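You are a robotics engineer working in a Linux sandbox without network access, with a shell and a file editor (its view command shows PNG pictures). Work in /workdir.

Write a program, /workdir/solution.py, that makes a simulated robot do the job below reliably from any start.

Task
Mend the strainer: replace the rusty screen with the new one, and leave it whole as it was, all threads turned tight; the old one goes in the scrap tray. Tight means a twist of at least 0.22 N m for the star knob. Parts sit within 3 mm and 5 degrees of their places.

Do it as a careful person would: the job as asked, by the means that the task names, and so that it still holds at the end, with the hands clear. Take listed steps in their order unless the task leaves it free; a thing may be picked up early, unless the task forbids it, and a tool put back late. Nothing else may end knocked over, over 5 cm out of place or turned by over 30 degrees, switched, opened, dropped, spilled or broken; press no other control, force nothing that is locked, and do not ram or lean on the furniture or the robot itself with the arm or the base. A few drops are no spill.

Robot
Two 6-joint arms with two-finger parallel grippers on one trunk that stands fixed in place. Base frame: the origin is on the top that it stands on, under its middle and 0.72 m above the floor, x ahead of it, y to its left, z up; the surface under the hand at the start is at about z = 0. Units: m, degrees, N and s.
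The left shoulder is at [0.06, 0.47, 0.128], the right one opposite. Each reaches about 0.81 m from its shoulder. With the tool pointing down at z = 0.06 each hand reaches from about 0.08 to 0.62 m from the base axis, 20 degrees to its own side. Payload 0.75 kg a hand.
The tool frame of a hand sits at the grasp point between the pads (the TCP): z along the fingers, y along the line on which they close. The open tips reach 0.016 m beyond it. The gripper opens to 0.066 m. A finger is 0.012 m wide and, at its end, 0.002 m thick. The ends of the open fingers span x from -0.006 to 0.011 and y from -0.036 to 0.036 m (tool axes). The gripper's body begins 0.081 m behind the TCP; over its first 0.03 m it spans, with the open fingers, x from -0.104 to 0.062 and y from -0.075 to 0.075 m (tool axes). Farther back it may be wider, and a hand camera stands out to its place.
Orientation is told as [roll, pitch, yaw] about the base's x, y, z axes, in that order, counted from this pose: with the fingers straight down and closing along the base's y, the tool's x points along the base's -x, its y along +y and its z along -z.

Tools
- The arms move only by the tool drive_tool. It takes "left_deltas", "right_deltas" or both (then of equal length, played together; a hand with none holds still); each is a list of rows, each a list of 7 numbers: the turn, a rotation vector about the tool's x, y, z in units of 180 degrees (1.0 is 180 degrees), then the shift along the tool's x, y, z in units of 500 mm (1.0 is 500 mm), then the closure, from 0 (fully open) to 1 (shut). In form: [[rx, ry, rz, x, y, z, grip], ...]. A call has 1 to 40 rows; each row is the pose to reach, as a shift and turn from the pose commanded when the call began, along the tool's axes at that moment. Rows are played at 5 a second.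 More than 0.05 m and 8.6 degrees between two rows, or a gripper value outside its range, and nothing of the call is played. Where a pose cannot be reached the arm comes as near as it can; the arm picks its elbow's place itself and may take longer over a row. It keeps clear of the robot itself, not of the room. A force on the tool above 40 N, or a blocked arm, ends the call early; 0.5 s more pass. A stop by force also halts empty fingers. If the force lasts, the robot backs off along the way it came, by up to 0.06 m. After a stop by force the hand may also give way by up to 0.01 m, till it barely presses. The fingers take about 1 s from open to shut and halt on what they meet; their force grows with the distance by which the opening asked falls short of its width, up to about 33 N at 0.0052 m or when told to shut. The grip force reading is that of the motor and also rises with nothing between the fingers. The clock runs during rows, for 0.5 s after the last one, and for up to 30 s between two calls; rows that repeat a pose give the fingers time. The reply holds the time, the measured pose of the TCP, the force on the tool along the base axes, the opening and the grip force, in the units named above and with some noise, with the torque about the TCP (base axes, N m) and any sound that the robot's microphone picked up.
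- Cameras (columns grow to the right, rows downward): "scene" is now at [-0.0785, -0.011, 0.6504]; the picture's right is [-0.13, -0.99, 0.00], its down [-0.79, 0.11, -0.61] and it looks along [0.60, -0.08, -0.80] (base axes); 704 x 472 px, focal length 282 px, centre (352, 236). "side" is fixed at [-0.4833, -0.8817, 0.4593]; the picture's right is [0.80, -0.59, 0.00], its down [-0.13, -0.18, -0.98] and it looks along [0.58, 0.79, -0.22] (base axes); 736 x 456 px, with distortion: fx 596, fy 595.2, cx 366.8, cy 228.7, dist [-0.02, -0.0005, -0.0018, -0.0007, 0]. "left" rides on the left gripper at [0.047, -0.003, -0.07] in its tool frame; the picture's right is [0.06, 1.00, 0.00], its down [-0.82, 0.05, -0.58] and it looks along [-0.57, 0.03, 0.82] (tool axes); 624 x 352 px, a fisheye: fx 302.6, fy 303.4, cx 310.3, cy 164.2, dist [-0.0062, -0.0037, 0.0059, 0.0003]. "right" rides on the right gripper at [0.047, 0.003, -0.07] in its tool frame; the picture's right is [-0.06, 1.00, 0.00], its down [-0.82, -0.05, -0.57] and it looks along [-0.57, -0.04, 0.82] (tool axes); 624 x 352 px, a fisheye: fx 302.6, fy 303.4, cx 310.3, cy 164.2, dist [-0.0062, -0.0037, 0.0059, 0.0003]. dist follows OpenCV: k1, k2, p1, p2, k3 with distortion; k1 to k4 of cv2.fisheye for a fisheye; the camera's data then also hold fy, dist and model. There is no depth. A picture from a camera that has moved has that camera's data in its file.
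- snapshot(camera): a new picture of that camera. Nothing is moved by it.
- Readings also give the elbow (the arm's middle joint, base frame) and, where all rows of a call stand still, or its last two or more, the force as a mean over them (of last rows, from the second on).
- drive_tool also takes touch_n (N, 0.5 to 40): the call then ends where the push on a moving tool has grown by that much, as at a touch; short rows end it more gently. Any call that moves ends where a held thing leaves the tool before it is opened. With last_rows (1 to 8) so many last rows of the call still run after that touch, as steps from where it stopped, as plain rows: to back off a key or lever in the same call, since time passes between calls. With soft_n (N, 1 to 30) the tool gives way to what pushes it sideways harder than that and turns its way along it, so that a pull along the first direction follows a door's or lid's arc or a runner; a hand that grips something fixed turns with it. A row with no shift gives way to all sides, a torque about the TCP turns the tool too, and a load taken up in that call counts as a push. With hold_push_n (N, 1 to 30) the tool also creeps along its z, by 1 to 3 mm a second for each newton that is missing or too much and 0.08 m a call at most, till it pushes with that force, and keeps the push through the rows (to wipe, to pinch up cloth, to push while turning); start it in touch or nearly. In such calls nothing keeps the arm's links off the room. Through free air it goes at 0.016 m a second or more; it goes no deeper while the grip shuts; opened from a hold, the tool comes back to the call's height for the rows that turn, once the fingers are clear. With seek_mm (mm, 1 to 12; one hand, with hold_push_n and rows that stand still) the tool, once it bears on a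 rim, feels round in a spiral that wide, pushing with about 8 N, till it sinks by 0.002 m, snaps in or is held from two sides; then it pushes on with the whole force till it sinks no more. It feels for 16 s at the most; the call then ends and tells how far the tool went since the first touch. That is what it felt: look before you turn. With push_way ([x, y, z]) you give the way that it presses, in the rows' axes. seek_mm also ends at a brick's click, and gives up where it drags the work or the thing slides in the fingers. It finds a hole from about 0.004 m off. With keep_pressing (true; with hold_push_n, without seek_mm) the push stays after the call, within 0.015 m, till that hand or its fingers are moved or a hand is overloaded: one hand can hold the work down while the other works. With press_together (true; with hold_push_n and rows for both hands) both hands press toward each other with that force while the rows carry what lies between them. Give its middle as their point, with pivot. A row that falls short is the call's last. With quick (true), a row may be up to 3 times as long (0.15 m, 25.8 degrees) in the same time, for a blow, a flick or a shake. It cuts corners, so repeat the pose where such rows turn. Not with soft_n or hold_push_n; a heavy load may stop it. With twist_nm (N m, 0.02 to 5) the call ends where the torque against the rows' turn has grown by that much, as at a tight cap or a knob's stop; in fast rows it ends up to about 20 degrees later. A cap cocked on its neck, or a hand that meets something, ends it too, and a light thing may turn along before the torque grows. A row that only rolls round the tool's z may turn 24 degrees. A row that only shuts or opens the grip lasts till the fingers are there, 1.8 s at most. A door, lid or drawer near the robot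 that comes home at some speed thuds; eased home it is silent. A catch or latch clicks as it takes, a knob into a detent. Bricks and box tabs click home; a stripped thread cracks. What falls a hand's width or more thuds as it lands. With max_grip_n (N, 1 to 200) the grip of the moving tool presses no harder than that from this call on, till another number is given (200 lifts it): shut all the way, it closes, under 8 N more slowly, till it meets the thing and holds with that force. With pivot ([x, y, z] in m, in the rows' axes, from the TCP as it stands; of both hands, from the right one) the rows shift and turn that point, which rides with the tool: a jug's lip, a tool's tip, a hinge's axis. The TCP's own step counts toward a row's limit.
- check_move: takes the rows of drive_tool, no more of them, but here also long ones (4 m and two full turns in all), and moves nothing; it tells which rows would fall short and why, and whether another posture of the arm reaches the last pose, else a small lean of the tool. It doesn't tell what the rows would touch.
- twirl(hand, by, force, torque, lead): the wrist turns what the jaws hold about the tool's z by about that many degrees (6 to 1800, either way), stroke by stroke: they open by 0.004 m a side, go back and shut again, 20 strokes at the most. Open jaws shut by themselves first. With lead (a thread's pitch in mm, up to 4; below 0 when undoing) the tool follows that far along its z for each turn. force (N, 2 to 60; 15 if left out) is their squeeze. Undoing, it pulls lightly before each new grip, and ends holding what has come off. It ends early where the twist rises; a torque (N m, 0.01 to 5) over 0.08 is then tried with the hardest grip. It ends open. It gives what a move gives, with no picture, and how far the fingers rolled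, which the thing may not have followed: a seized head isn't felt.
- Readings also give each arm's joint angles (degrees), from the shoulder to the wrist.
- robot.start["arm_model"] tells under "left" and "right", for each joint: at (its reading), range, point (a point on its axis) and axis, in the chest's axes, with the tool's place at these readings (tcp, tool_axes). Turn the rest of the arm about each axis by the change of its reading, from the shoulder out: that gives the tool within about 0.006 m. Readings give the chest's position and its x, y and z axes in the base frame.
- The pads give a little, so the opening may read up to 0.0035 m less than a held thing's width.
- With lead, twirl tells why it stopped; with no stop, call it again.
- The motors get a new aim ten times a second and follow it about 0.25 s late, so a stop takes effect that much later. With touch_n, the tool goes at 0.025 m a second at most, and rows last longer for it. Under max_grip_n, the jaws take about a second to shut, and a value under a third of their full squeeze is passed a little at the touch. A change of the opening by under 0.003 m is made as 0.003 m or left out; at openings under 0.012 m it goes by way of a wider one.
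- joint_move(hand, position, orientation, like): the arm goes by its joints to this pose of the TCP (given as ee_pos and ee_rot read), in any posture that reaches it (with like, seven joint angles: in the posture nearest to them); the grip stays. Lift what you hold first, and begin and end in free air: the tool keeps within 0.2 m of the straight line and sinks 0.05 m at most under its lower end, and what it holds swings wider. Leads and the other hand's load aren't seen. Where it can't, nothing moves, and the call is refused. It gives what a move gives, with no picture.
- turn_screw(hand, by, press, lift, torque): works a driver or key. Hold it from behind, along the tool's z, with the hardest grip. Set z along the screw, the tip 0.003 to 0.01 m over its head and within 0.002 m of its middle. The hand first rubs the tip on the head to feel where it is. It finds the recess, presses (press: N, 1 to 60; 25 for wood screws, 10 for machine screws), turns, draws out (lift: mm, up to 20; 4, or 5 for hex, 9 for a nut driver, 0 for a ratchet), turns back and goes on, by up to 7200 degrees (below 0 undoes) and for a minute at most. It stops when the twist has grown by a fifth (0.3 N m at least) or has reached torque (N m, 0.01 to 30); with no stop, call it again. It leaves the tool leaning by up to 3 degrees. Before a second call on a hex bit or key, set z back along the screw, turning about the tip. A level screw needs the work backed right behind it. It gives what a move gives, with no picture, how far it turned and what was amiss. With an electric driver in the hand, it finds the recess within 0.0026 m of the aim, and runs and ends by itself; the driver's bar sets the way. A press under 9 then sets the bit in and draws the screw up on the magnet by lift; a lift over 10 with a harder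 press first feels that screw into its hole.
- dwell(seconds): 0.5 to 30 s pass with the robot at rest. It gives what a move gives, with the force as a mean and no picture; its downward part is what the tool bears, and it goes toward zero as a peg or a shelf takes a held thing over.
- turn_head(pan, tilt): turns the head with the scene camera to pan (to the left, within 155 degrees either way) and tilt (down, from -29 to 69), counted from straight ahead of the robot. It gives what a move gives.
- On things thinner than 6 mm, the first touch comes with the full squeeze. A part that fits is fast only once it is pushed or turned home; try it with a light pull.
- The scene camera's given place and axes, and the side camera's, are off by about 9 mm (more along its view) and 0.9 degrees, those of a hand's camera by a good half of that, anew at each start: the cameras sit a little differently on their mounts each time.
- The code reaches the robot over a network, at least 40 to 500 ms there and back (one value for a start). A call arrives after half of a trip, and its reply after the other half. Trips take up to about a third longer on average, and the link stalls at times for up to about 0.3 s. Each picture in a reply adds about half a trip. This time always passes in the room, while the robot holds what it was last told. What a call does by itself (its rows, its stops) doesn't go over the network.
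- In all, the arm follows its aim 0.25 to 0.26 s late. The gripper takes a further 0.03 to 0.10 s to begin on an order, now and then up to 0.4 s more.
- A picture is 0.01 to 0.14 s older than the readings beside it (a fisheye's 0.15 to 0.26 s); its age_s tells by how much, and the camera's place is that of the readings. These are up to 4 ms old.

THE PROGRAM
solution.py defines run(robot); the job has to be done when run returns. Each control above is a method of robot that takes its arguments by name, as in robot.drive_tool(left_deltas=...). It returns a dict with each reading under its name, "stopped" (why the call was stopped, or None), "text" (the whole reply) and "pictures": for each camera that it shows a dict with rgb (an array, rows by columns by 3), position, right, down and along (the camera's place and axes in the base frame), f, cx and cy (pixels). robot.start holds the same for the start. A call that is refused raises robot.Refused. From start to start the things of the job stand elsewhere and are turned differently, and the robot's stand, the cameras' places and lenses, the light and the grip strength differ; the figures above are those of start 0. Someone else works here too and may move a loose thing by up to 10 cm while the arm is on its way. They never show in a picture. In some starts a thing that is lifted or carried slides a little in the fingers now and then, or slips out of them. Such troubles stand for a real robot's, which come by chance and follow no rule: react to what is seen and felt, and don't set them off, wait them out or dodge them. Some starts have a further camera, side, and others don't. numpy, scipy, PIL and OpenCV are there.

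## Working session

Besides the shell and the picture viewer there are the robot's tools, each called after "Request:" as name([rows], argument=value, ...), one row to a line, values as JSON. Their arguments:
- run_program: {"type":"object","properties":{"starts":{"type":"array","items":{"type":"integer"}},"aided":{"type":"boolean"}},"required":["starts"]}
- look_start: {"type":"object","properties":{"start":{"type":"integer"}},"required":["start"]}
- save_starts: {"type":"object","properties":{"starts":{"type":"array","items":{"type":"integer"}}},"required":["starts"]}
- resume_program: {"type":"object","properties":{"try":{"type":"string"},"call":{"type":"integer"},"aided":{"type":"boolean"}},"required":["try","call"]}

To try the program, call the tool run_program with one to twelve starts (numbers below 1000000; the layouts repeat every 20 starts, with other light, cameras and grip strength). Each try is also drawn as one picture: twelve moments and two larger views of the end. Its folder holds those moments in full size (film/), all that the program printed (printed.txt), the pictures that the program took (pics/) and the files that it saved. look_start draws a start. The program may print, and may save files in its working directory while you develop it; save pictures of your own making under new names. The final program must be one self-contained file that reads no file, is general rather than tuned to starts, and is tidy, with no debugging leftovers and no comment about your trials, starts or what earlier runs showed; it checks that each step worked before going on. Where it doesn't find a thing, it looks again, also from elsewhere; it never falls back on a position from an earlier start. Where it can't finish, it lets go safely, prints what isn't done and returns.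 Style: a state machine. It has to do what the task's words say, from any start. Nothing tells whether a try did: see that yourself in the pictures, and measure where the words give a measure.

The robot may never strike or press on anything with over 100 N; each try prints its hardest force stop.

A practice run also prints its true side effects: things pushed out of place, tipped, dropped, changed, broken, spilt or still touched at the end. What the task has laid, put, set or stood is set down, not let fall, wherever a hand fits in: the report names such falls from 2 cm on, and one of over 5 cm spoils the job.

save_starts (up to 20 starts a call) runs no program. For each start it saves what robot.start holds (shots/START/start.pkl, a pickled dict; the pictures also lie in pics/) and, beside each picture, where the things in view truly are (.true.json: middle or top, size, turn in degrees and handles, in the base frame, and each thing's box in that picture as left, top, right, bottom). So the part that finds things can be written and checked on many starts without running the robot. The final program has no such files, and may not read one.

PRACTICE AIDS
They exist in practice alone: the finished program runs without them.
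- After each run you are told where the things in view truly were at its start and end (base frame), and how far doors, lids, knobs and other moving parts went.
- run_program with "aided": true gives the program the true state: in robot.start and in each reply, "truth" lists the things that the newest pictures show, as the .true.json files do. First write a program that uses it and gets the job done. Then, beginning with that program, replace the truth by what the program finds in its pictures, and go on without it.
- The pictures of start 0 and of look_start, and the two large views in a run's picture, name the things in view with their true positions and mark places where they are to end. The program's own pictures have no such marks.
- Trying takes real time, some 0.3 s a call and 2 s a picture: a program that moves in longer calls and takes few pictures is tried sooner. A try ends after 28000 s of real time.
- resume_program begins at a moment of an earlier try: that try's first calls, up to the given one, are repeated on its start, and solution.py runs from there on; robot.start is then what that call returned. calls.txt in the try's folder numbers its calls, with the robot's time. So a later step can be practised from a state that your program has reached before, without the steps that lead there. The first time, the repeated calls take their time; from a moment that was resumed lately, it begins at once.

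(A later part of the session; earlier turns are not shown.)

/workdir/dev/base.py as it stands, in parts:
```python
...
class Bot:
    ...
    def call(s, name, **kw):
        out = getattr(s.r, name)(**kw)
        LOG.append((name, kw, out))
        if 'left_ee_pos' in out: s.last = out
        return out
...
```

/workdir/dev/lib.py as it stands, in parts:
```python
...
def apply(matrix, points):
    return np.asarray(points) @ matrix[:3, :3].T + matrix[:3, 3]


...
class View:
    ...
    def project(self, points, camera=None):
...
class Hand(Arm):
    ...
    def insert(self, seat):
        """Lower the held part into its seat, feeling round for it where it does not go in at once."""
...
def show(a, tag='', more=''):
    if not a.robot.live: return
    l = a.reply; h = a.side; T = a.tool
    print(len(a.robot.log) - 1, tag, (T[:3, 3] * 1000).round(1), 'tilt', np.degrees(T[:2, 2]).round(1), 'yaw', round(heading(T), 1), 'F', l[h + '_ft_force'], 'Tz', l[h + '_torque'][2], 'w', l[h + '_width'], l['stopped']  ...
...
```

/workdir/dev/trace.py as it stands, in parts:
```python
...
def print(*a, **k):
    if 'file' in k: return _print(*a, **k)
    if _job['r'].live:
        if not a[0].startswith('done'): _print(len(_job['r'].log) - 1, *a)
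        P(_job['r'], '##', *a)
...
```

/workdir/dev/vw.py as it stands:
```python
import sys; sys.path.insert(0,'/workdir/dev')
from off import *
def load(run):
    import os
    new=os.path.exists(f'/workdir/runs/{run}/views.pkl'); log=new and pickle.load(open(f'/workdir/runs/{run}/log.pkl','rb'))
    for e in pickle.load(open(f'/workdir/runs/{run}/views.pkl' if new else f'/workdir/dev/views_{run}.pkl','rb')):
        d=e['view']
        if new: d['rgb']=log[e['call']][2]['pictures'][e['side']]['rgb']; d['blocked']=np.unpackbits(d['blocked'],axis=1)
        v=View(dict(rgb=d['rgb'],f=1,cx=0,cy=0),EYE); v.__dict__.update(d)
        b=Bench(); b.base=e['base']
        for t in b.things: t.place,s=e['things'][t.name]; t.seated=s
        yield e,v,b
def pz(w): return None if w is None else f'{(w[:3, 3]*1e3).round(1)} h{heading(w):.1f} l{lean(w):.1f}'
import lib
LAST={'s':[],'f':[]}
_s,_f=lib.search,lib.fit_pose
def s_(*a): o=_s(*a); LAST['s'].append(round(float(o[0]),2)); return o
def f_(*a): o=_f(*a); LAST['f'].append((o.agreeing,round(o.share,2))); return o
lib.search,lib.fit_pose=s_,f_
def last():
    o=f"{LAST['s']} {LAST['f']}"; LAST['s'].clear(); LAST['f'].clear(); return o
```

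```bash
cd /workdir; awk '$1>=238 && $1<=270' runs/025_start113/trace.txt | cut -c1-230; grep -n "cover" runs/025_start113/trace.txt | head -20 | cut -c1-200
```

```text
238 t547 in seat [ 1.4 -0.2  0. ] F [0.0, -1.0, 8.5] [[1, 0, 50, -19.0, 1]]
240 t551 let go [  1.3   0.1 125.9] h-30.6 l179.8
241 t551 sight True (111, 0.85) nudge [ 0.5  0.1 -0.5]
241 t551 sits new screen True (123, 0.97) [[1, 0, 50, -19.0, 0]]
241 t551 ## done: put in the new screen
243 t557 left go [-156.8  135.1  134.7] h-60.0 l180.0 off [0.5 1.6 1.2] w 0.0659 [103. -10. 120.   1.  71.  42.]
244 t557 sight True (95, 0.77) nudge [ 0.5 -0.5 -0.8]
244 t557 confirm cover [-137.3  100.5   -0.6] h-30.0 l0.0 [0.95] (83, 1.0) [[-137, 100, 19, -121.0, 0]]
246 t563 left go [-137.3  100.5   66.4] h-135.0 l180.0 off [ 2.3  0.6 -0.2] w 0.0659 [ 98.   1. 121.   1.  58. -38.]
247 t563 sight True (48, 0.76) nudge [-0.1  0.3  0.3]
247 t563 confirm cover None [0.01, 0.13] (0, 0.0) [[-222, 70, 19, -114.0, 0]]
247 t563 ## trouble: the cover is not where it was
251 t571 left go [-117.3  135.1  134.7] h-120.0 l180.0 off [-2.3 -0.8  4.1] w 0.0659 [ 96. -11. 120.   1.  71. -25.]
252 t571 sight True (83, 0.85) nudge [-0.2  0.  -0.3]
252 t571 confirm cover None [0.01, 0.06] (0, 0.0) [[-222, 70, 19, -114.0, 0]]
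254 t577 left go [-97.3 100.5 134.7] h180.0 l180.0 off [ 0.4 -0.2 -1.9] w 0.0659 [ 91.  -4. 114.   1.  71. -90.]
255 t577 sight True (38, 0.9) nudge [ 0.2 -0.3 -0.3]
255 t577 confirm cover None [0.01, 0.15] (1, 0.01) [[-222, 70, 19, -114.0, 0]]
257 t582 left go [-97.3 100.5 255. ] h180.0 l180.0 off [-1.3  1.3 -0.5] w 0.0659 [ 91.  -8.  94.   1.  94. -90.]
258 t582 sight False (0, 0.0) nudge [0. 0. 0.]
258 t582 spot cover ['[-222.2   71.4    0. ] h-0.0 l0.0', '[-200.4   75.9   33.7] h43.2 l108.0'] [0.94, 0.91] [[-222, 70, 19, -114.0, 0]]
260 t603 left go [-187.6   91.4  135.3] h-150.0 l180.0 off [ 1.4 -1.4 -1.7] w 0.0659 [106.  -0. 109.   1.  72. -45.]
261 t603 sight True (44, 0.75) nudge [ 0.2  0.3 -0.2]
261 t603 confirm cover [-220.4   70.9    0.2] h0.0 l0.1 [0.94] (83, 1.0) [[-222, 70, 19, -114.0, 0]]
262 t605 left go None off False w 0.0659 [106.  -0. 109.   1.  72. -45.]
262 t605 ## trouble: the left hand finds no free way
266 t614 left go [-185.8   90.9  135.6] h-150.0 l180.0 off [ 0.2 -0.9 -2. ] w 0.0659 [106.  -0. 109.   1.  72. -45.]
267 t614 sight True (46, 0.78) nudge [ 0.2  0.3 -0.1]
267 t614 confirm cover [-220.5   70.7    0.1] h0.0 l0.1 [0.95] (85, 1.0) [[-222, 70, 19, -114.0, 0]]
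268 t616 left go None off False w 0.0659 [106.  -0. 109.   1.  72. -45.]
268 t616 ## trouble: the left hand finds no free way
77:184 t425 lift cover grip [ 0.7  0.2 33.6] h-104.9 l179.8 w 0.0461
84:191 t439 confirm cover [-136.8  100.5   -0.6] h-30.0 l0.0 [0.95] (77, 1.0) [[-137, 100, 19, -121.0, 0]]
85:191 t439 ## done: lift off the cover
130:244 t557 confirm cover [-137.3  100.5   -0.6] h-30.0 l0.0 [0.95] (83, 1.0) [[-137, 100, 19, -121.0, 0]]
133:247 t563 confirm cover None [0.01, 0.13] (0, 0.0) [[-222, 70, 19, -114.0, 0]]
134:247 t563 ## trouble: the cover is not where it was
137:252 t571 confirm cover None [0.01, 0.06] (0, 0.0) [[-222, 70, 19, -114.0, 0]]
140:255 t577 confirm cover None [0.01, 0.15] (1, 0.01) [[-222, 70, 19, -114.0, 0]]
143:258 t582 spot cover ['[-222.2   71.4    0. ] h-0.0 l0.0', '[-200.4   75.9   33.7] h43.2 l108.0'] [0.94, 0.91] [[-222, 70, 19, -114.0, 0]]
146:261 t603 confirm cover [-220.4   70.9    0.2] h0.0 l0.1 [0.94] (83, 1.0) [[-222, 70, 19, -114.0, 0]]
151:267 t614 confirm cover [-220.5   70.7    0.1] h0.0 l0.1 [0.95] (85, 1.0) [[-222, 70, 19, -114.0, 0]]
156:273 t626 confirm cover [-220.3   70.8    0. ] h-0.0 l0.0 [0.94] (85, 1.0) [[-222, 70, 19, -114.0, 0]]
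161:279 t638 confirm cover [-220.4   71.1    0.1] h0.0 l0.1 [0.95] (84, 1.0) [[-222, 70, 19, -114.0, 0]]
166:285 t649 confirm cover [-220.4   70.7   -0.1] h0.0 l0.0 [0.94] (82, 1.0) [[-222, 70, 19, -114.0, 0]]
171:291 t661 confirm cover [-220.5   70.9   -0.4] h0.0 l0.0 [0.94] (85, 1.0) [[-222, 70, 19, -114.0, 0]]
176:297 t673 confirm cover [-220.2   71.    -0.2] h-0.0 l0.1 [0.94] (83, 1.0) [[-222, 70, 19, -114.0, 0]]
180:301 t690 ## not done: put on the cover; put on the clamp bar; screw on the left star knob; screw on the right star knob; take the hands away
```

```bash
cd /workdir; cat dev/off.py dev/mont.py; cat > dev/show.py <<'EOF'
"""usage: show.py out cols scale RUN:call[:thing] ...   draws the looks with the believed scene"""
import sys; sys.path.insert(0,'/workdir/dev')
from vw import *
out,cols,scale=sys.argv[1],int(sys.argv[2]),float(sys.argv[3]); ims=[]; cache={}
for a in sys.argv[4:]:
    run,call,*name=a.split(':')
    if run not in cache: cache={run:{e['call']:(e,v,b) for e,v,b in load(run)}}
    e,v,b=cache[run][int(call)]
    im=cv2.resize(v.rgb,None,fx=scale,fy=scale,interpolation=cv2.INTER_CUBIC)
    for t in b.things:
        if name and name[0] in t.name and t.place is not None:
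            for p in v.project(apply(t.place,t.points)): cv2.circle(im,tuple(((p+.5)*scale-.5).round().astype(int)),1,(0,255,0),-1)
    cv2.putText(im,a,(4,14),0,0.5,(255,255,0),1); ims.append(im)
while len(ims)%cols: ims.append(ims[0]*0)
cv2.imwrite(out,np.vstack([np.hstack(ims[i:i+cols]) for i in range(0,len(ims),cols)])[...,::-1])
EOF
python3 dev/show.py view/a.png 2 1.3 025_start114:200 025_start114:216 025_start114:222 025_start114:226 025_start114:235 025_start114:238
```

```text
import sys; sys.path.insert(0,'/workdir/dev')
from lib import *
from mont import mont
def views(run, centre=None, extra=lambda i: []):
    log=pickle.load(open(f'/workdir/runs/{run}/log.pkl','rb'))
    c=centre or truth(log[0][2],'strainer cover')[0]['centre']
    class R:
        start=log[0][2]; cur=None
        def snapshot(s,camera): return s.cur
    r=R(); arms={s:Arm(r,s,shift(-c[0],-c[1])) for s in ('left','right')}; out={}
    for i,(name,kw,o) in enumerate(log):
        if name=='snapshot':
            if kw['camera'] not in arms: continue
            a=arms[kw['camera']]; r.cur=o; v=a.look(); ok=a.sight(v,placed(BODY),extra(i))
            v.tool=a.tool; v.width=a.width; v.ok=ok; v.truth=o.get('truth'); out[i]=v
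        elif i:
            for a in arms.values(): a.read(o)
    return out
def draw(v,scene,scale=3,crop=None,hidden=False,dots=[]):
    im=cv2.resize(v.rgb[...,::-1],None,fx=scale,fy=scale,interpolation=cv2.INTER_CUBIC); eye=v.camera[:3,3]
    if scene:
        p,_=edge_samples(scene,eye); d=norm(p-eye,axis=1)
        if not hidden: p=p[cast(scene,eye,(p-eye)/d[:,None])[0]>d-MM]
        for u in v.project(p): cv2.circle(im,tuple(((u+.5)*scale-.5).round().astype(int).tolist()),1,(0,255,0),-1)
    for u in dots: cv2.circle(im,tuple(((u+.5)*scale-.5).round().astype(int).tolist()),1,(255,0,255),-1)
    return im if crop is None else im[crop[1]*scale:crop[3]*scale,crop[0]*scale:crop[2]*scale]
import sys,cv2,numpy as np,glob
def mont(files,out,cols=2,scale=1.0,crop=None):
    ims=[]
    for f in files:
        im=cv2.imread(f) if isinstance(f,str) else f
        if crop: im=im[crop[1]:crop[3],crop[0]:crop[2]]
        im=cv2.resize(im,None,fx=scale,fy=scale,interpolation=cv2.INTER_CUBIC if scale>=1 else cv2.INTER_AREA)
        if isinstance(f,str): cv2.putText(im,f.split('/')[-1][:-4],(4,14),0,0.45,(0,255,255),1)
        ims.append(im)
    H=max(i.shape[0] for i in ims);W=max(i.shape[1] for i in ims)
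    ims=[cv2.copyMakeBorder(i,0,H-i.shape[0],0,W-i.shape[1],0) for i in ims]
    while len(ims)%cols: ims.append(np.zeros_like(ims[0]))
    cv2.imwrite(out,np.vstack([np.hstack(ims[i:i+cols]) for i in range(0,len(ims),cols)]))
if __name__=='__main__':
    out,cols,scale=sys.argv[1],int(sys.argv[2]),float(sys.argv[3])
    rest=sys.argv[4:];crop=None
    if ',' in rest[0] and '/' not in rest[0]: crop=[int(x) for x in rest[0].split(',')];rest=rest[1:]
    mont(rest,out,cols,scale,crop)
```

View /workdir/view/a.png

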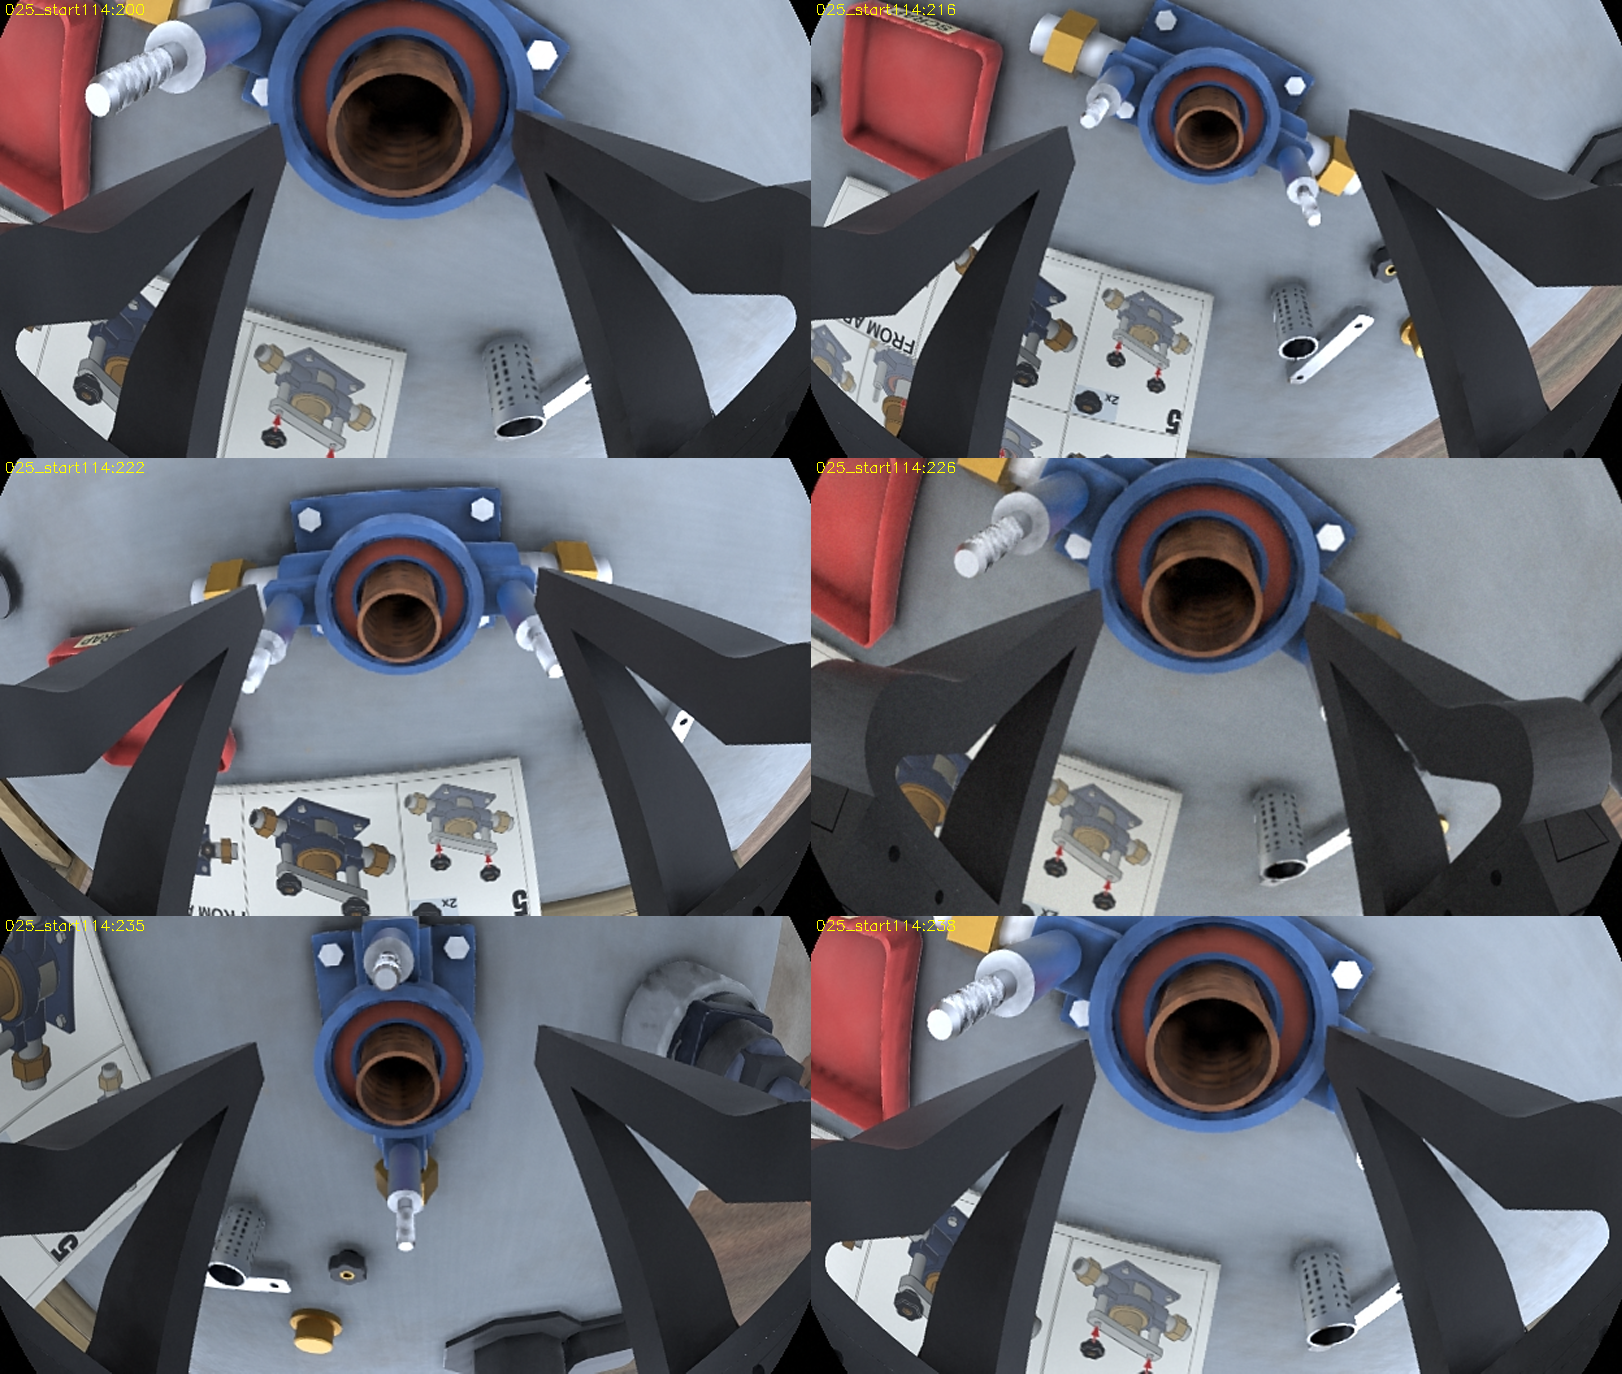

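```bash
cd /workdir; for s in 6 14; do echo "=== $s"; grep -n "INJECT\|## trouble" runs/023_start$s/trace.txt | cut -c1-150 | head -12; done; awk '/INJECT/{n++} n>=1' runs/023_start6/trace.txt | grep -v "sight\|settle\|twist" | head -40 | cut -c1-220
```

```text
=== 6
25:79 t170 ## INJECT right star knob row 3 of 22
26:80 t175 ## trouble: the right arm was stopped: injected
27:80 t175 ## trouble: the right star knob has slipped out
175:233 t1106 ## trouble: the right star knob is not to be found
297:363 t1985 ## trouble: the right star knob is not to be found
=== 14
24:70 t176 ## INJECT right star knob row 5 of 24
25:71 t181 ## trouble: the right arm was stopped: injected
26:71 t181 ## trouble: the right star knob has slipped out
128:177 t869 ## trouble: the right star knob is not to be found
244:297 t1647 ## trouble: the right star knob is not to be found
335:392 t2346 ## trouble: the right star knob is not to be found
79 t170 ## INJECT right star knob row 3 of 22
80 t175 ## trouble: the right arm was stopped: injected
80 t175 ## trouble: the right star knob has slipped out
84 t182 right go [ 155.5 -111.3  255. ] h180.0 l180.0 off [-0.7 -5.7 15.2] w 0.0659 [  63.   20.   55.   -1.  106. -115.]
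85 t182 spot right star knob ['[ 88.9 109.3   8.3] h88.8 l53.0', '[100.4  95.3   0. ] h25.0 l0.0'] [0.51, 0.6] [[0, 56, 118, -90.0, 0], [89, 104, 16, -113.0, 90]]
86 t219 right go [  82.8 -413.   330. ] h0.6 l180.0 off [-5.7 -9.8  7.8] w 0.0659 [ 36. -34.  99.  -0. 115.  37.]
87 t225 left go [-45.1  37.9 240. ] h-40.0 l180.0 off [-0.6  1.1 -4.7] w 0.0659 [88.  4. 84. -1. 93. 47.]
89 t229 left go [ 34.5  59.7 240. ] h-120.0 l180.0 off [ 0.2 -0.2 -1.7] w 0.0659 [ 78.   1.  86.   3.  92. -42.]
91 t235 left go [ 42.7 -15.5 190. ] h160.0 l180.0 off [-2.3  0.5 -2.8] w 0.0659 [  79.   16.   76.    3.   87. -121.]
94 t246 left go [-12.9 -73.2 190. ] h80.0 l180.0 off [ 0.7 -1.4 -5.3] w 0.0659 [ 86.  28.  57.   3.  94. 166.]
97 t251 left go [ 60.7  82.9 110.7] h30.0 l180.0 off [ 1.7  0.1 -0.7] w 0.0659 [ 72.   2. 110.   4.  67. 103.]
98 t251 confirm right star knob None [0.29, 0.41] (20, 0.3) [[0, 56, 118, -90.0, 0], [89, 104, 16, -113.0, 90]]
100 t258 left go [ 55.3 102.9 110.7] h-0.0 l180.0 off [ 1.1 -1.5  2.9] w 0.0659 [ 73.  -2. 114.   3.  66.  73.]
101 t258 confirm right star knob None [0.23, 0.48] (17, 0.38) [[0, 56, 118, -90.0, 0], [89, 104, 16, -113.0, 90]]
103 t268 left go [120.4 130.   98.4] h-120.0 l180.0 off [-1.  -0.7 -1.2] w 0.0659 [ 60.  -1. 116.   4.  63. -60.]
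104 t268 confirm right star knob None [0.27, 0.36] (23, 0.5) [[0, 56, 118, -90.0, 0], [89, 104, 16, -113.0, 90]]
106 t281 left go [100.4  55.3  98.4] h90.0 l180.0 off [0.5 1.2 0.2] w 0.0659 [ 68.   9. 103.   4.  67. 158.]
107 t281 confirm right star knob None [0.26, 0.34] (26, 0.42) [[0, 56, 118, -90.0, 0], [89, 104, 16, -113.0, 90]]
108 t291 left go [ 74.8 306.9 330. ] h0.6 l180.0 off [-4.8  2.8  2.9] w 0.0659 [ 43. -36. 100.   4. 113.  44.]
109 t291 spot right star knob [] [0.22] [[0, 56, 118, -90.0, 0], [89, 104, 16, -113.0, 90]]
112 t291 spot right star knob [] [0.29] [[0, 56, 118, -90.0, 0], [89, 104, 16, -113.0, 90]]
114 t308 right go [ 125.4 -180.   255. ] h30.0 l180.0 off [-1.  -3.6 10.8] w 0.0659 [ 63.   4.  78.  -1. 100.  34.]
115 t308 spot right star knob ['[73.1 72.5  8.3] h-151.2 l53.0', '[97.8 93.7  0. ] h5.0 l0.0'] [0.37, 0.53] [[0, 56, 118, -90.0, 0], [89, 104, 16, -113.0, 90]]
116 t342 right go [  82.8 -413.   330. ] h0.6 l180.0 off [-0.6 -8.2  5.4] w 0.0659 [ 37. -33.  98.  -1. 116.  37.]
118 t351 left go [115.4  81.3 110.7] h180.0 l180.0 off [ 1.3 -0.2  2. ] w 0.0659 [  65.    5.  105.    3.   68. -116.]
119 t351 confirm right star knob None [0.19, 0.29] (22, 0.34) [[0, 56, 118, -90.0, 0], [89, 104, 16, -113.0, 90]]
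121 t358 left go [ 95.4 115.9 110.7] h-120.0 l180.0 off [-0.7 -0.2 -4.1] w 0.0659 [ 66.  -1. 115.   3.  66. -54.]
122 t358 confirm right star knob None [0.2, 0.28] (12, 0.23) [[0, 56, 118, -90.0, 0], [89, 104, 16, -113.0, 90]]
124 t366 left go [132.4 113.7  98.4] h-150.0 l180.0 off [ 0.1  1.2 -2.7] w 0.0659 [ 60.   3. 112.   4.  64. -90.]
125 t366 confirm right star knob None [0.2, 0.48] (53, 0.61) [[0, 56, 118, -90.0, 0], [89, 104, 16, -113.0, 90]]
127 t378 left go [97.8 53.7 98.4] h90.0 l180.0 off [ 1.6  1.9 -3.6] w 0.0659 [ 69.  10. 103.   3.  67. 158.]
128 t378 confirm right star knob None [0.26, 0.33] (38, 0.58) [[0, 56, 118, -90.0, 0], [89, 104, 16, -113.0, 90]]
130 t386 left go [140.  -34.6 255. ] h60.0 l180.0 off [-0.6 -0.  -2.8] w 0.0659 [ 68.  29.  43.   4. 107. 128.]
131 t386 spot right star knob ['[150.   75.4  16.4] h15.0 l90.0'] [0.33, 0.56] [[0, 56, 118, -90.0, 0], [89, 104, 16, -113.0, 90]]
133 t416 left go [118.9  37.8 108.3] h60.0 l180.0 off [ 1.1 -1.6  3.5] w 0.0659 [ 67.  13.  95.   3.  71. 126.]
134 t416 confirm right star knob None [0.26, 0.28] (15, 0.31) [[0, 56, 118, -90.0, 0], [89, 104, 16, -113.0, 90]]
136 t423 left go [ 98.9  72.5 108.3] h-0.0 l180.0 off [ 0.5 -1.4 -1.2] w 0.0659 [ 67.   6. 105.   4.  67.  67.]
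137 t423 confirm right star knob None [0.19, 0.33] (6, 0.3) [[0, 56, 118, -90.0, 0], [89, 104, 16, -113.0, 90]]
138 t431 left go [ 74.8 306.9 330. ] h0.6 l180.0 off [-5.   1.4  4.4] w 0.0659 [ 44. -36. 100.   4. 113.  44.]
140 t437 right go [ -20.  -194.6  255. ] h60.0 l180.0 off [-3.8 -0.1  1.7] w 0.0659 [87. -6. 91. -3. 97. 27.]
```

```bash
cd /workdir; awk '/INJECT/{n++} n>=1' runs/023_start14/trace.txt | grep "spot\|confirm" | head -6 | cut -c1-220; echo; awk '$1>=345 && $1<=400' runs/023_start8/trace.txt | grep "spot\|confirm\|##\|sink" | cut -c1-220; echo;  awk '$1>=345 && $1<=401' runs/023_start4/trace.txt | grep "spot\|confirm\|##\|sink" | cut -c1-220
```

```text
75 t188 spot right star knob ['[   8.9 -358.9    8.3] h-46.2 l53.0'] [0.35, 0.69] [[0, 56, 118, -90.0, 0], [168, 7, 16, -19.0, 90]]
78 t224 confirm right star knob None [0.15, 0.24] (26, 0.38) [[0, 56, 118, -90.0, 0], [168, 7, 16, -19.0, 90]]
81 t236 confirm right star knob None [0.15, 0.26] (17, 0.27) [[0, 56, 118, -90.0, 0], [168, 7, 16, -19.0, 90]]
85 t244 spot right star knob [] [0.33] [[0, 56, 118, -90.0, 0], [168, 7, 16, -19.0, 90]]
88 t244 spot right star knob [] [0.27] [[0, 56, 118, -90.0, 0], [168, 7, 16, -19.0, 90]]
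91 t265 spot right star knob ['[162.5  -7.2   8.3] h-151.2 l53.0'] [0.33, 0.54] [[0, 56, 118, -90.0, 0], [168, 7, 16, -19.0, 90]]

347 t908 confirm left star knob [100.7 106.   23. ] h172.0 l179.9 [0.47, 0.79] (115, 0.88) [[100, 106, 12, -98.0, 180], [241, -319, 12, 88.0, 0]]
350 t917 confirm left star knob [102.6 106.5  22.9] h-172.9 l179.9 [0.3, 0.7] (37, 0.54) [[100, 106, 12, -98.0, 180], [241, -319, 12, 88.0, 0]]
354 t932 sink [ 0.5 -0.2 -0.1] F [1.7, -0.3, 3.0]
364 t955 confirm left star knob [110.6 204.6  16.1] h-74.2 l90.0 [0.36, 0.78] (102, 0.96) [[107, 216, 16, 15.0, 90], [241, -319, 12, 88.0, 0]]
368 t969 confirm left star knob None [0.32, 0.44] (28, 0.44) [[107, 216, 16, 15.0, 90], [241, -319, 12, 88.0, 0]]
368 t969 ## trouble: the left star knob is not where it was
373 t981 confirm left star knob None [0.31, 0.43] (51, 0.63) [[107, 216, 16, 15.0, 90], [241, -319, 12, 88.0, 0]]
376 t987 confirm left star knob None [0.35, 0.46] (46, 0.52) [[107, 216, 16, 15.0, 90], [241, -319, 12, 88.0, 0]]
379 t995 spot left star knob ['[105.7 214.4   0. ] h55.0 l0.0'] [0.38, 0.48] [[107, 216, 16, 15.0, 90], [241, -319, 12, 88.0, 0]]
382 t1029 confirm left star knob None [0.32, 0.45] (41, 0.52) [[107, 216, 16, 15.0, 90], [241, -319, 12, 88.0, 0]]
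385 t1036 confirm left star knob None [0.35, 0.46] (48, 0.57) [[107, 216, 16, 15.0, 90], [241, -319, 12, 88.0, 0]]
387 t1045 spot left star knob ['[108.  218.9   0. ] h25.0 l0.0'] [0.41] [[107, 216, 16, 15.0, 90], [241, -319, 12, 88.0, 0]]
390 t1059 confirm left star knob None [0.33, 0.48] (45, 0.7) [[107, 216, 16, 15.0, 90], [241, -319, 12, 88.0, 0]]
393 t1066 confirm left star knob None [0.32, 0.45] (46, 0.58) [[107, 216, 16, 15.0, 90], [241, -319, 12, 88.0, 0]]
397 t1075 spot left star knob ['[ 98.6 211.8   0. ] h40.0 l0.0'] [0.42] [[107, 216, 16, 15.0, 90], [241, -319, 12, 88.0, 0]]
400 t1092 confirm left star knob None [0.31, 0.42] (24, 0.44) [[107, 216, 16, 15.0, 90], [241, -319, 12, 88.0, 0]]

348 t777 spot left star knob ['[100.6 142.   16.4] h-15.0 l90.0'] [0.34, 0.58] [[91, 146, 16, -111.0, 90], [-161, -54, 12, 135.0, 0]]
351 t812 confirm left star knob [101.1 143.3  16.2] h-19.4 l90.0 [0.31, 0.63] (84, 0.78) [[91, 146, 16, -111.0, 90], [-161, -54, 12, 135.0, 0]]
354 t820 confirm left star knob [101.5 141.5  16.4] h-21.7 l90.1 [0.46, 0.76] (74, 0.8) [[91, 146, 16, -111.0, 90], [-161, -54, 12, 135.0, 0]]
357 t832 sink [ 1.7 -0.2  1.5] F [0.0, -1.2, 5.5]
368 t855 confirm left star knob [115.8 131.   -0.1] h-5.0 l0.0 [0.68] (33, 0.97) [[121, 140, 15, -77.0, 51], [-161, -54, 12, 135.0, 0]]
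371 t860 confirm left star knob [116.5 130.9  -0.2] h-5.0 l0.0 [0.67, 0.65] (63, 0.68) [[121, 140, 15, -77.0, 51], [-161, -54, 12, 135.0, 0]]
374 t870 sink [-0.3 -0.   0.6] F [1.2, -1.1, 4.7]
376 t872 ## trouble: the left star knob does not look right in the fingers
381 t879 confirm left star knob [118.2 127.7  -0. ] h-0.0 l0.0 [0.71, 0.65] (63, 0.62) [[123, 137, 15, -73.0, 51], [-161, -54, 12, 135.0, 0]]
384 t886 confirm left star knob [118.3 128.1  -0.2] h-0.0 l0.0 [0.68, 0.62] (59, 0.63) [[123, 137, 15, -73.0, 51], [-161, -54, 12, 135.0, 0]]
386 t893 sink [-0.5 -0.6  0.3] F [1.1, -1.8, 5.3]
388 t895 ## trouble: the left star knob does not look right in the fingers
393 t902 confirm left star knob [120.8 125.5  -0.1] h-0.0 l0.0 [0.69, 0.63] (63, 0.64) [[125, 135, 15, -69.0, 51], [-161, -54, 12, 135.0, 0]]
396 t909 confirm left star knob [121.2 125.2  -0.1] h-0.0 l0.0 [0.67, 0.65] (61, 0.66) [[125, 135, 15, -69.0, 51], [-161, -54, 12, 135.0, 0]]
399 t919 sink [-0.1 -0.   1.1] F [0.2, -1.4, 4.7]
401 t921 ## trouble: the left star knob does not look right in the fingers
```

```bash
cd /workdir; python3 dev/show.py view/a.png 3 0.9 023_start6:98 023_start6:101 023_start6:125 023_start8:364:left 023_start8:368:left 023_start8:373 023_start4:354:left 023_start4:368 023_start4:371:left 023_start14:91 023_start14:94 023_start14:97
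```

```text
(no output)
```

View /workdir/view/a.png

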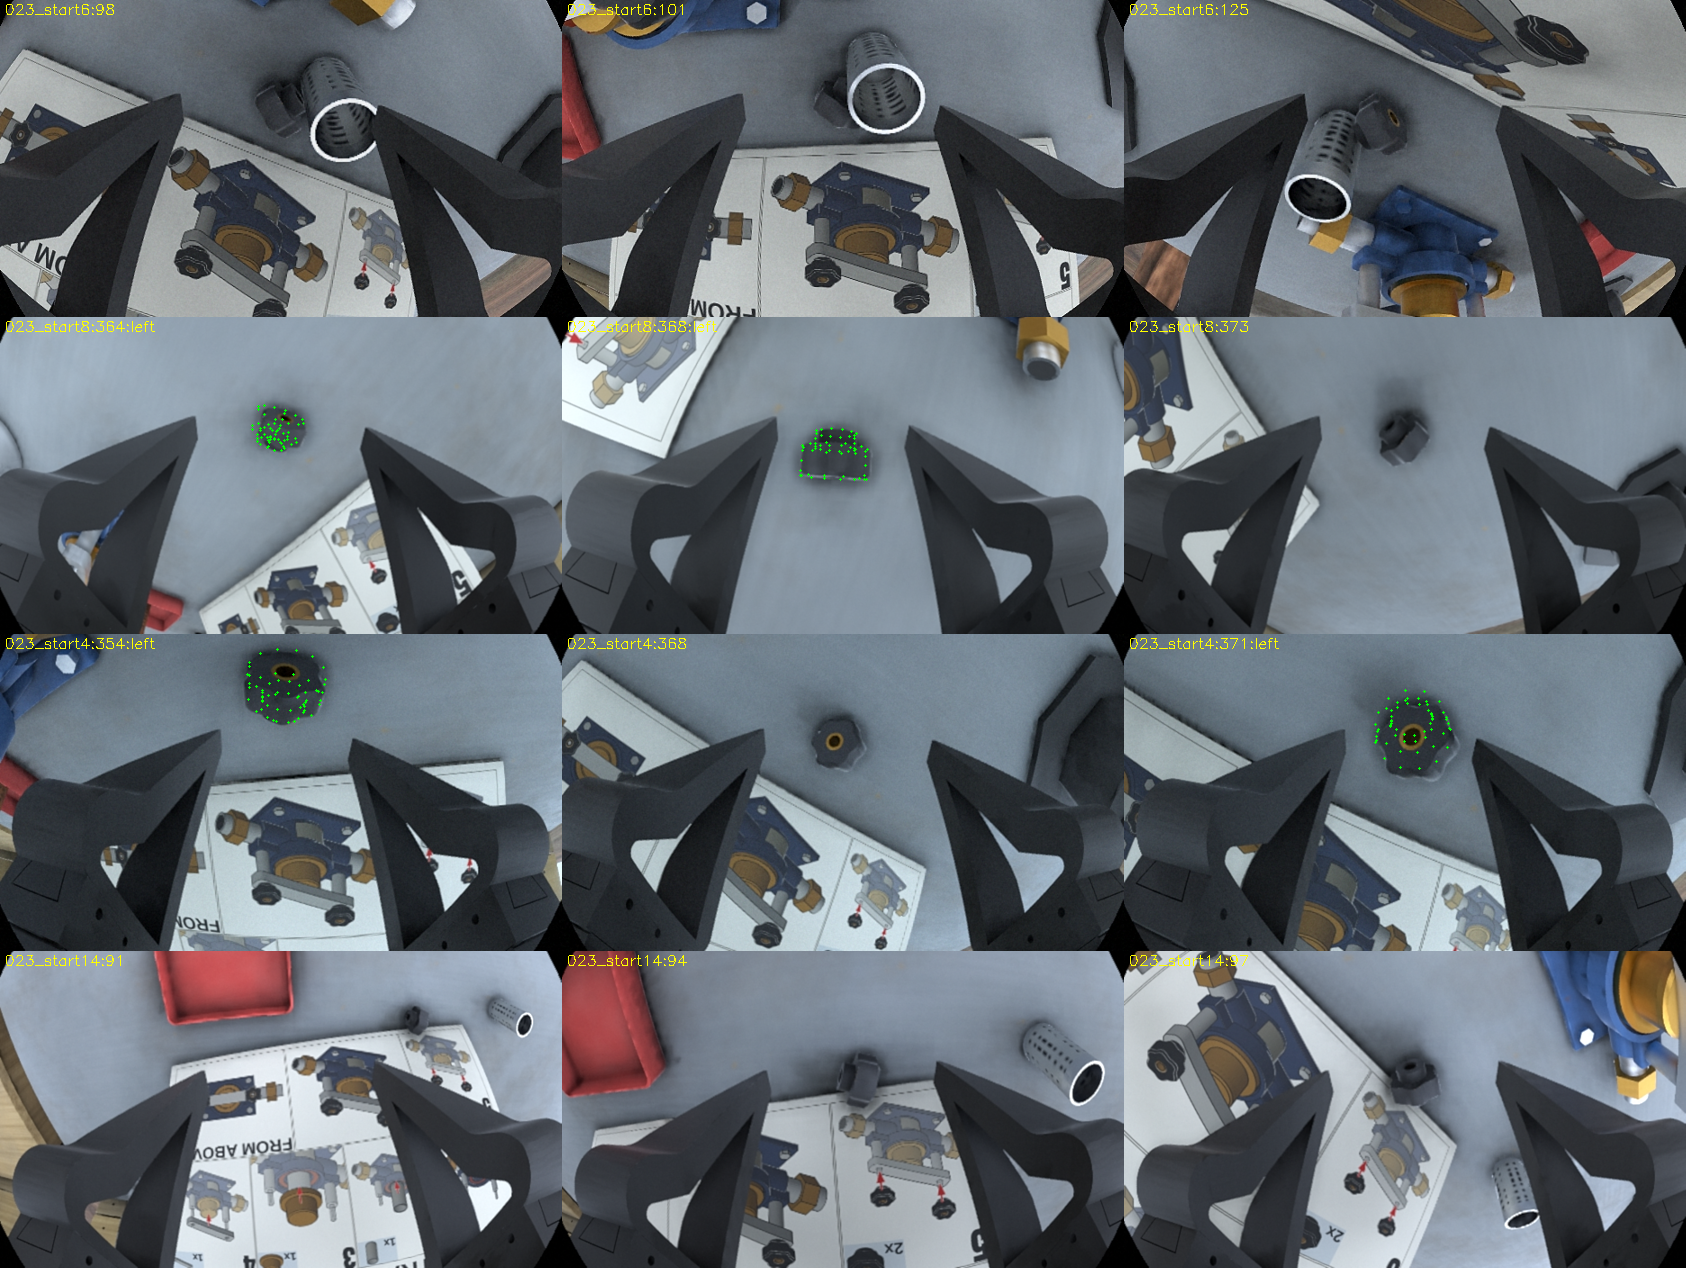

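```bash
cd /workdir
cat dev/t38.py; cat dev/ed.py; python3 - <<'EOF'
import pickle
log=pickle.load(open('/workdir/runs/025_start113/log.pkl','rb'))
import numpy as np
m=log[0][2]['arm_model']['left']
print(np.array(m['range'])); print(np.array(m['axis']).round(2)); print(np.array(m['point']).round(3))
print([t for t in log[250][2]['truth'] if 'cover' in t['name']] , [t for t in log[247][2]['truth'] if 'cover' in t['name']])
EOF
```

```text
from vw import *
import time
log=pickle.load(open('runs/022_start11/log.pkl','rb'))
class R: start=log[0][2]
for e,v,b in load('022_start11'):
    if e['call']==116: break
b.overview=View(log[0][2]['pictures']['scene'], b.base@camera_pose(log[0][2]['pictures']['scene']))
h=Hand(R,'left',b); h.base_guess=b.base; k=b.knobs[1]
k.place=b.confirm(v,k,k.place); print(pz(k.place))
for i in range(4):
    t=time.time(); g=h.grasps(k,k.place)[0]; grip=inv(g)@k.place; print('grasp',pz(g),np.degrees(h.posture(g)).round(), round(time.time()-t,1))
    k.place=None; t=time.time(); L=next(h.landings(k,grip,b.free_spots(k,h.shoulder))); print('land',pz(L),np.degrees(h.posture(L)).round(),pz(L@grip),round(time.time()-t,1))
    p=L@grip; l=lean(p); rest=min(k.rests,key=lambda r:abs(r-l))
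    if rest==0: break
    ax=p[:3,2]; yaw=np.degrees(np.arctan2(ax[1],ax[0]))+90
    q=turn('z',yaw)@turn('x',rest)@turn('z',30); k.place=shift(*k.foot(p)[:2])@shift(*-k.foot(q))@q; print('rest',pz(k.place),ax.round(2),q[:3,2].round(2))
def sub(f,a,b):
    f='/workdir/'+f; s=open(f).read(); assert s.count(a)==1,(f,a,s.count(a)); open(f,'w').write(s.replace(a,b))
def cut(f,a,b,new):
    f='/workdir/'+f; s=open(f).read(); i=s.index(a); j=s.index(b,i+1) if b else len(s); open(f,'w').write(s[:i]+new+s[j:])
[[-175.  175.]
 [-104.   70.]
 [   0.    0.]
 [   2.  178.]
 [-175.  175.]
 [-105.  126.]
 [-175.  175.]]
[[ 0.    0.   -1.  ]
 [ 0.76  0.65  0.  ]
 [ 0.    0.    0.  ]
 [ 0.76  0.65  0.  ]
 [-0.64  0.75 -0.18]
 [ 0.76  0.65  0.  ]
 [ 0.01 -0.01  1.  ]]
[[ 0.06   0.47  -0.048]
 [ 0.06   0.47   0.   ]
 [ 0.06   0.47   0.   ]
 [ 0.105  0.418  0.298]
 [ 0.233  0.269  0.335]
 [ 0.297  0.194  0.353]
 [ 0.296  0.195  0.248]]
[{'name': 'strainer cover', 'centre': [-0.072, 0.12, 0.019], 'size': [0.064, 0.064, 0.037], 'yaw': -114.0, 'tilt': 0, 'foot_top_z': [0.0, 0.037]}] [{'name': 'strainer cover', 'centre': [-0.072, 0.12, 0.019], 'size': [0.064, 0.064, 0.037], 'yaw': -114.0, 'tilt': 0, 'foot_top_z': [0.0, 0.037]}]
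```

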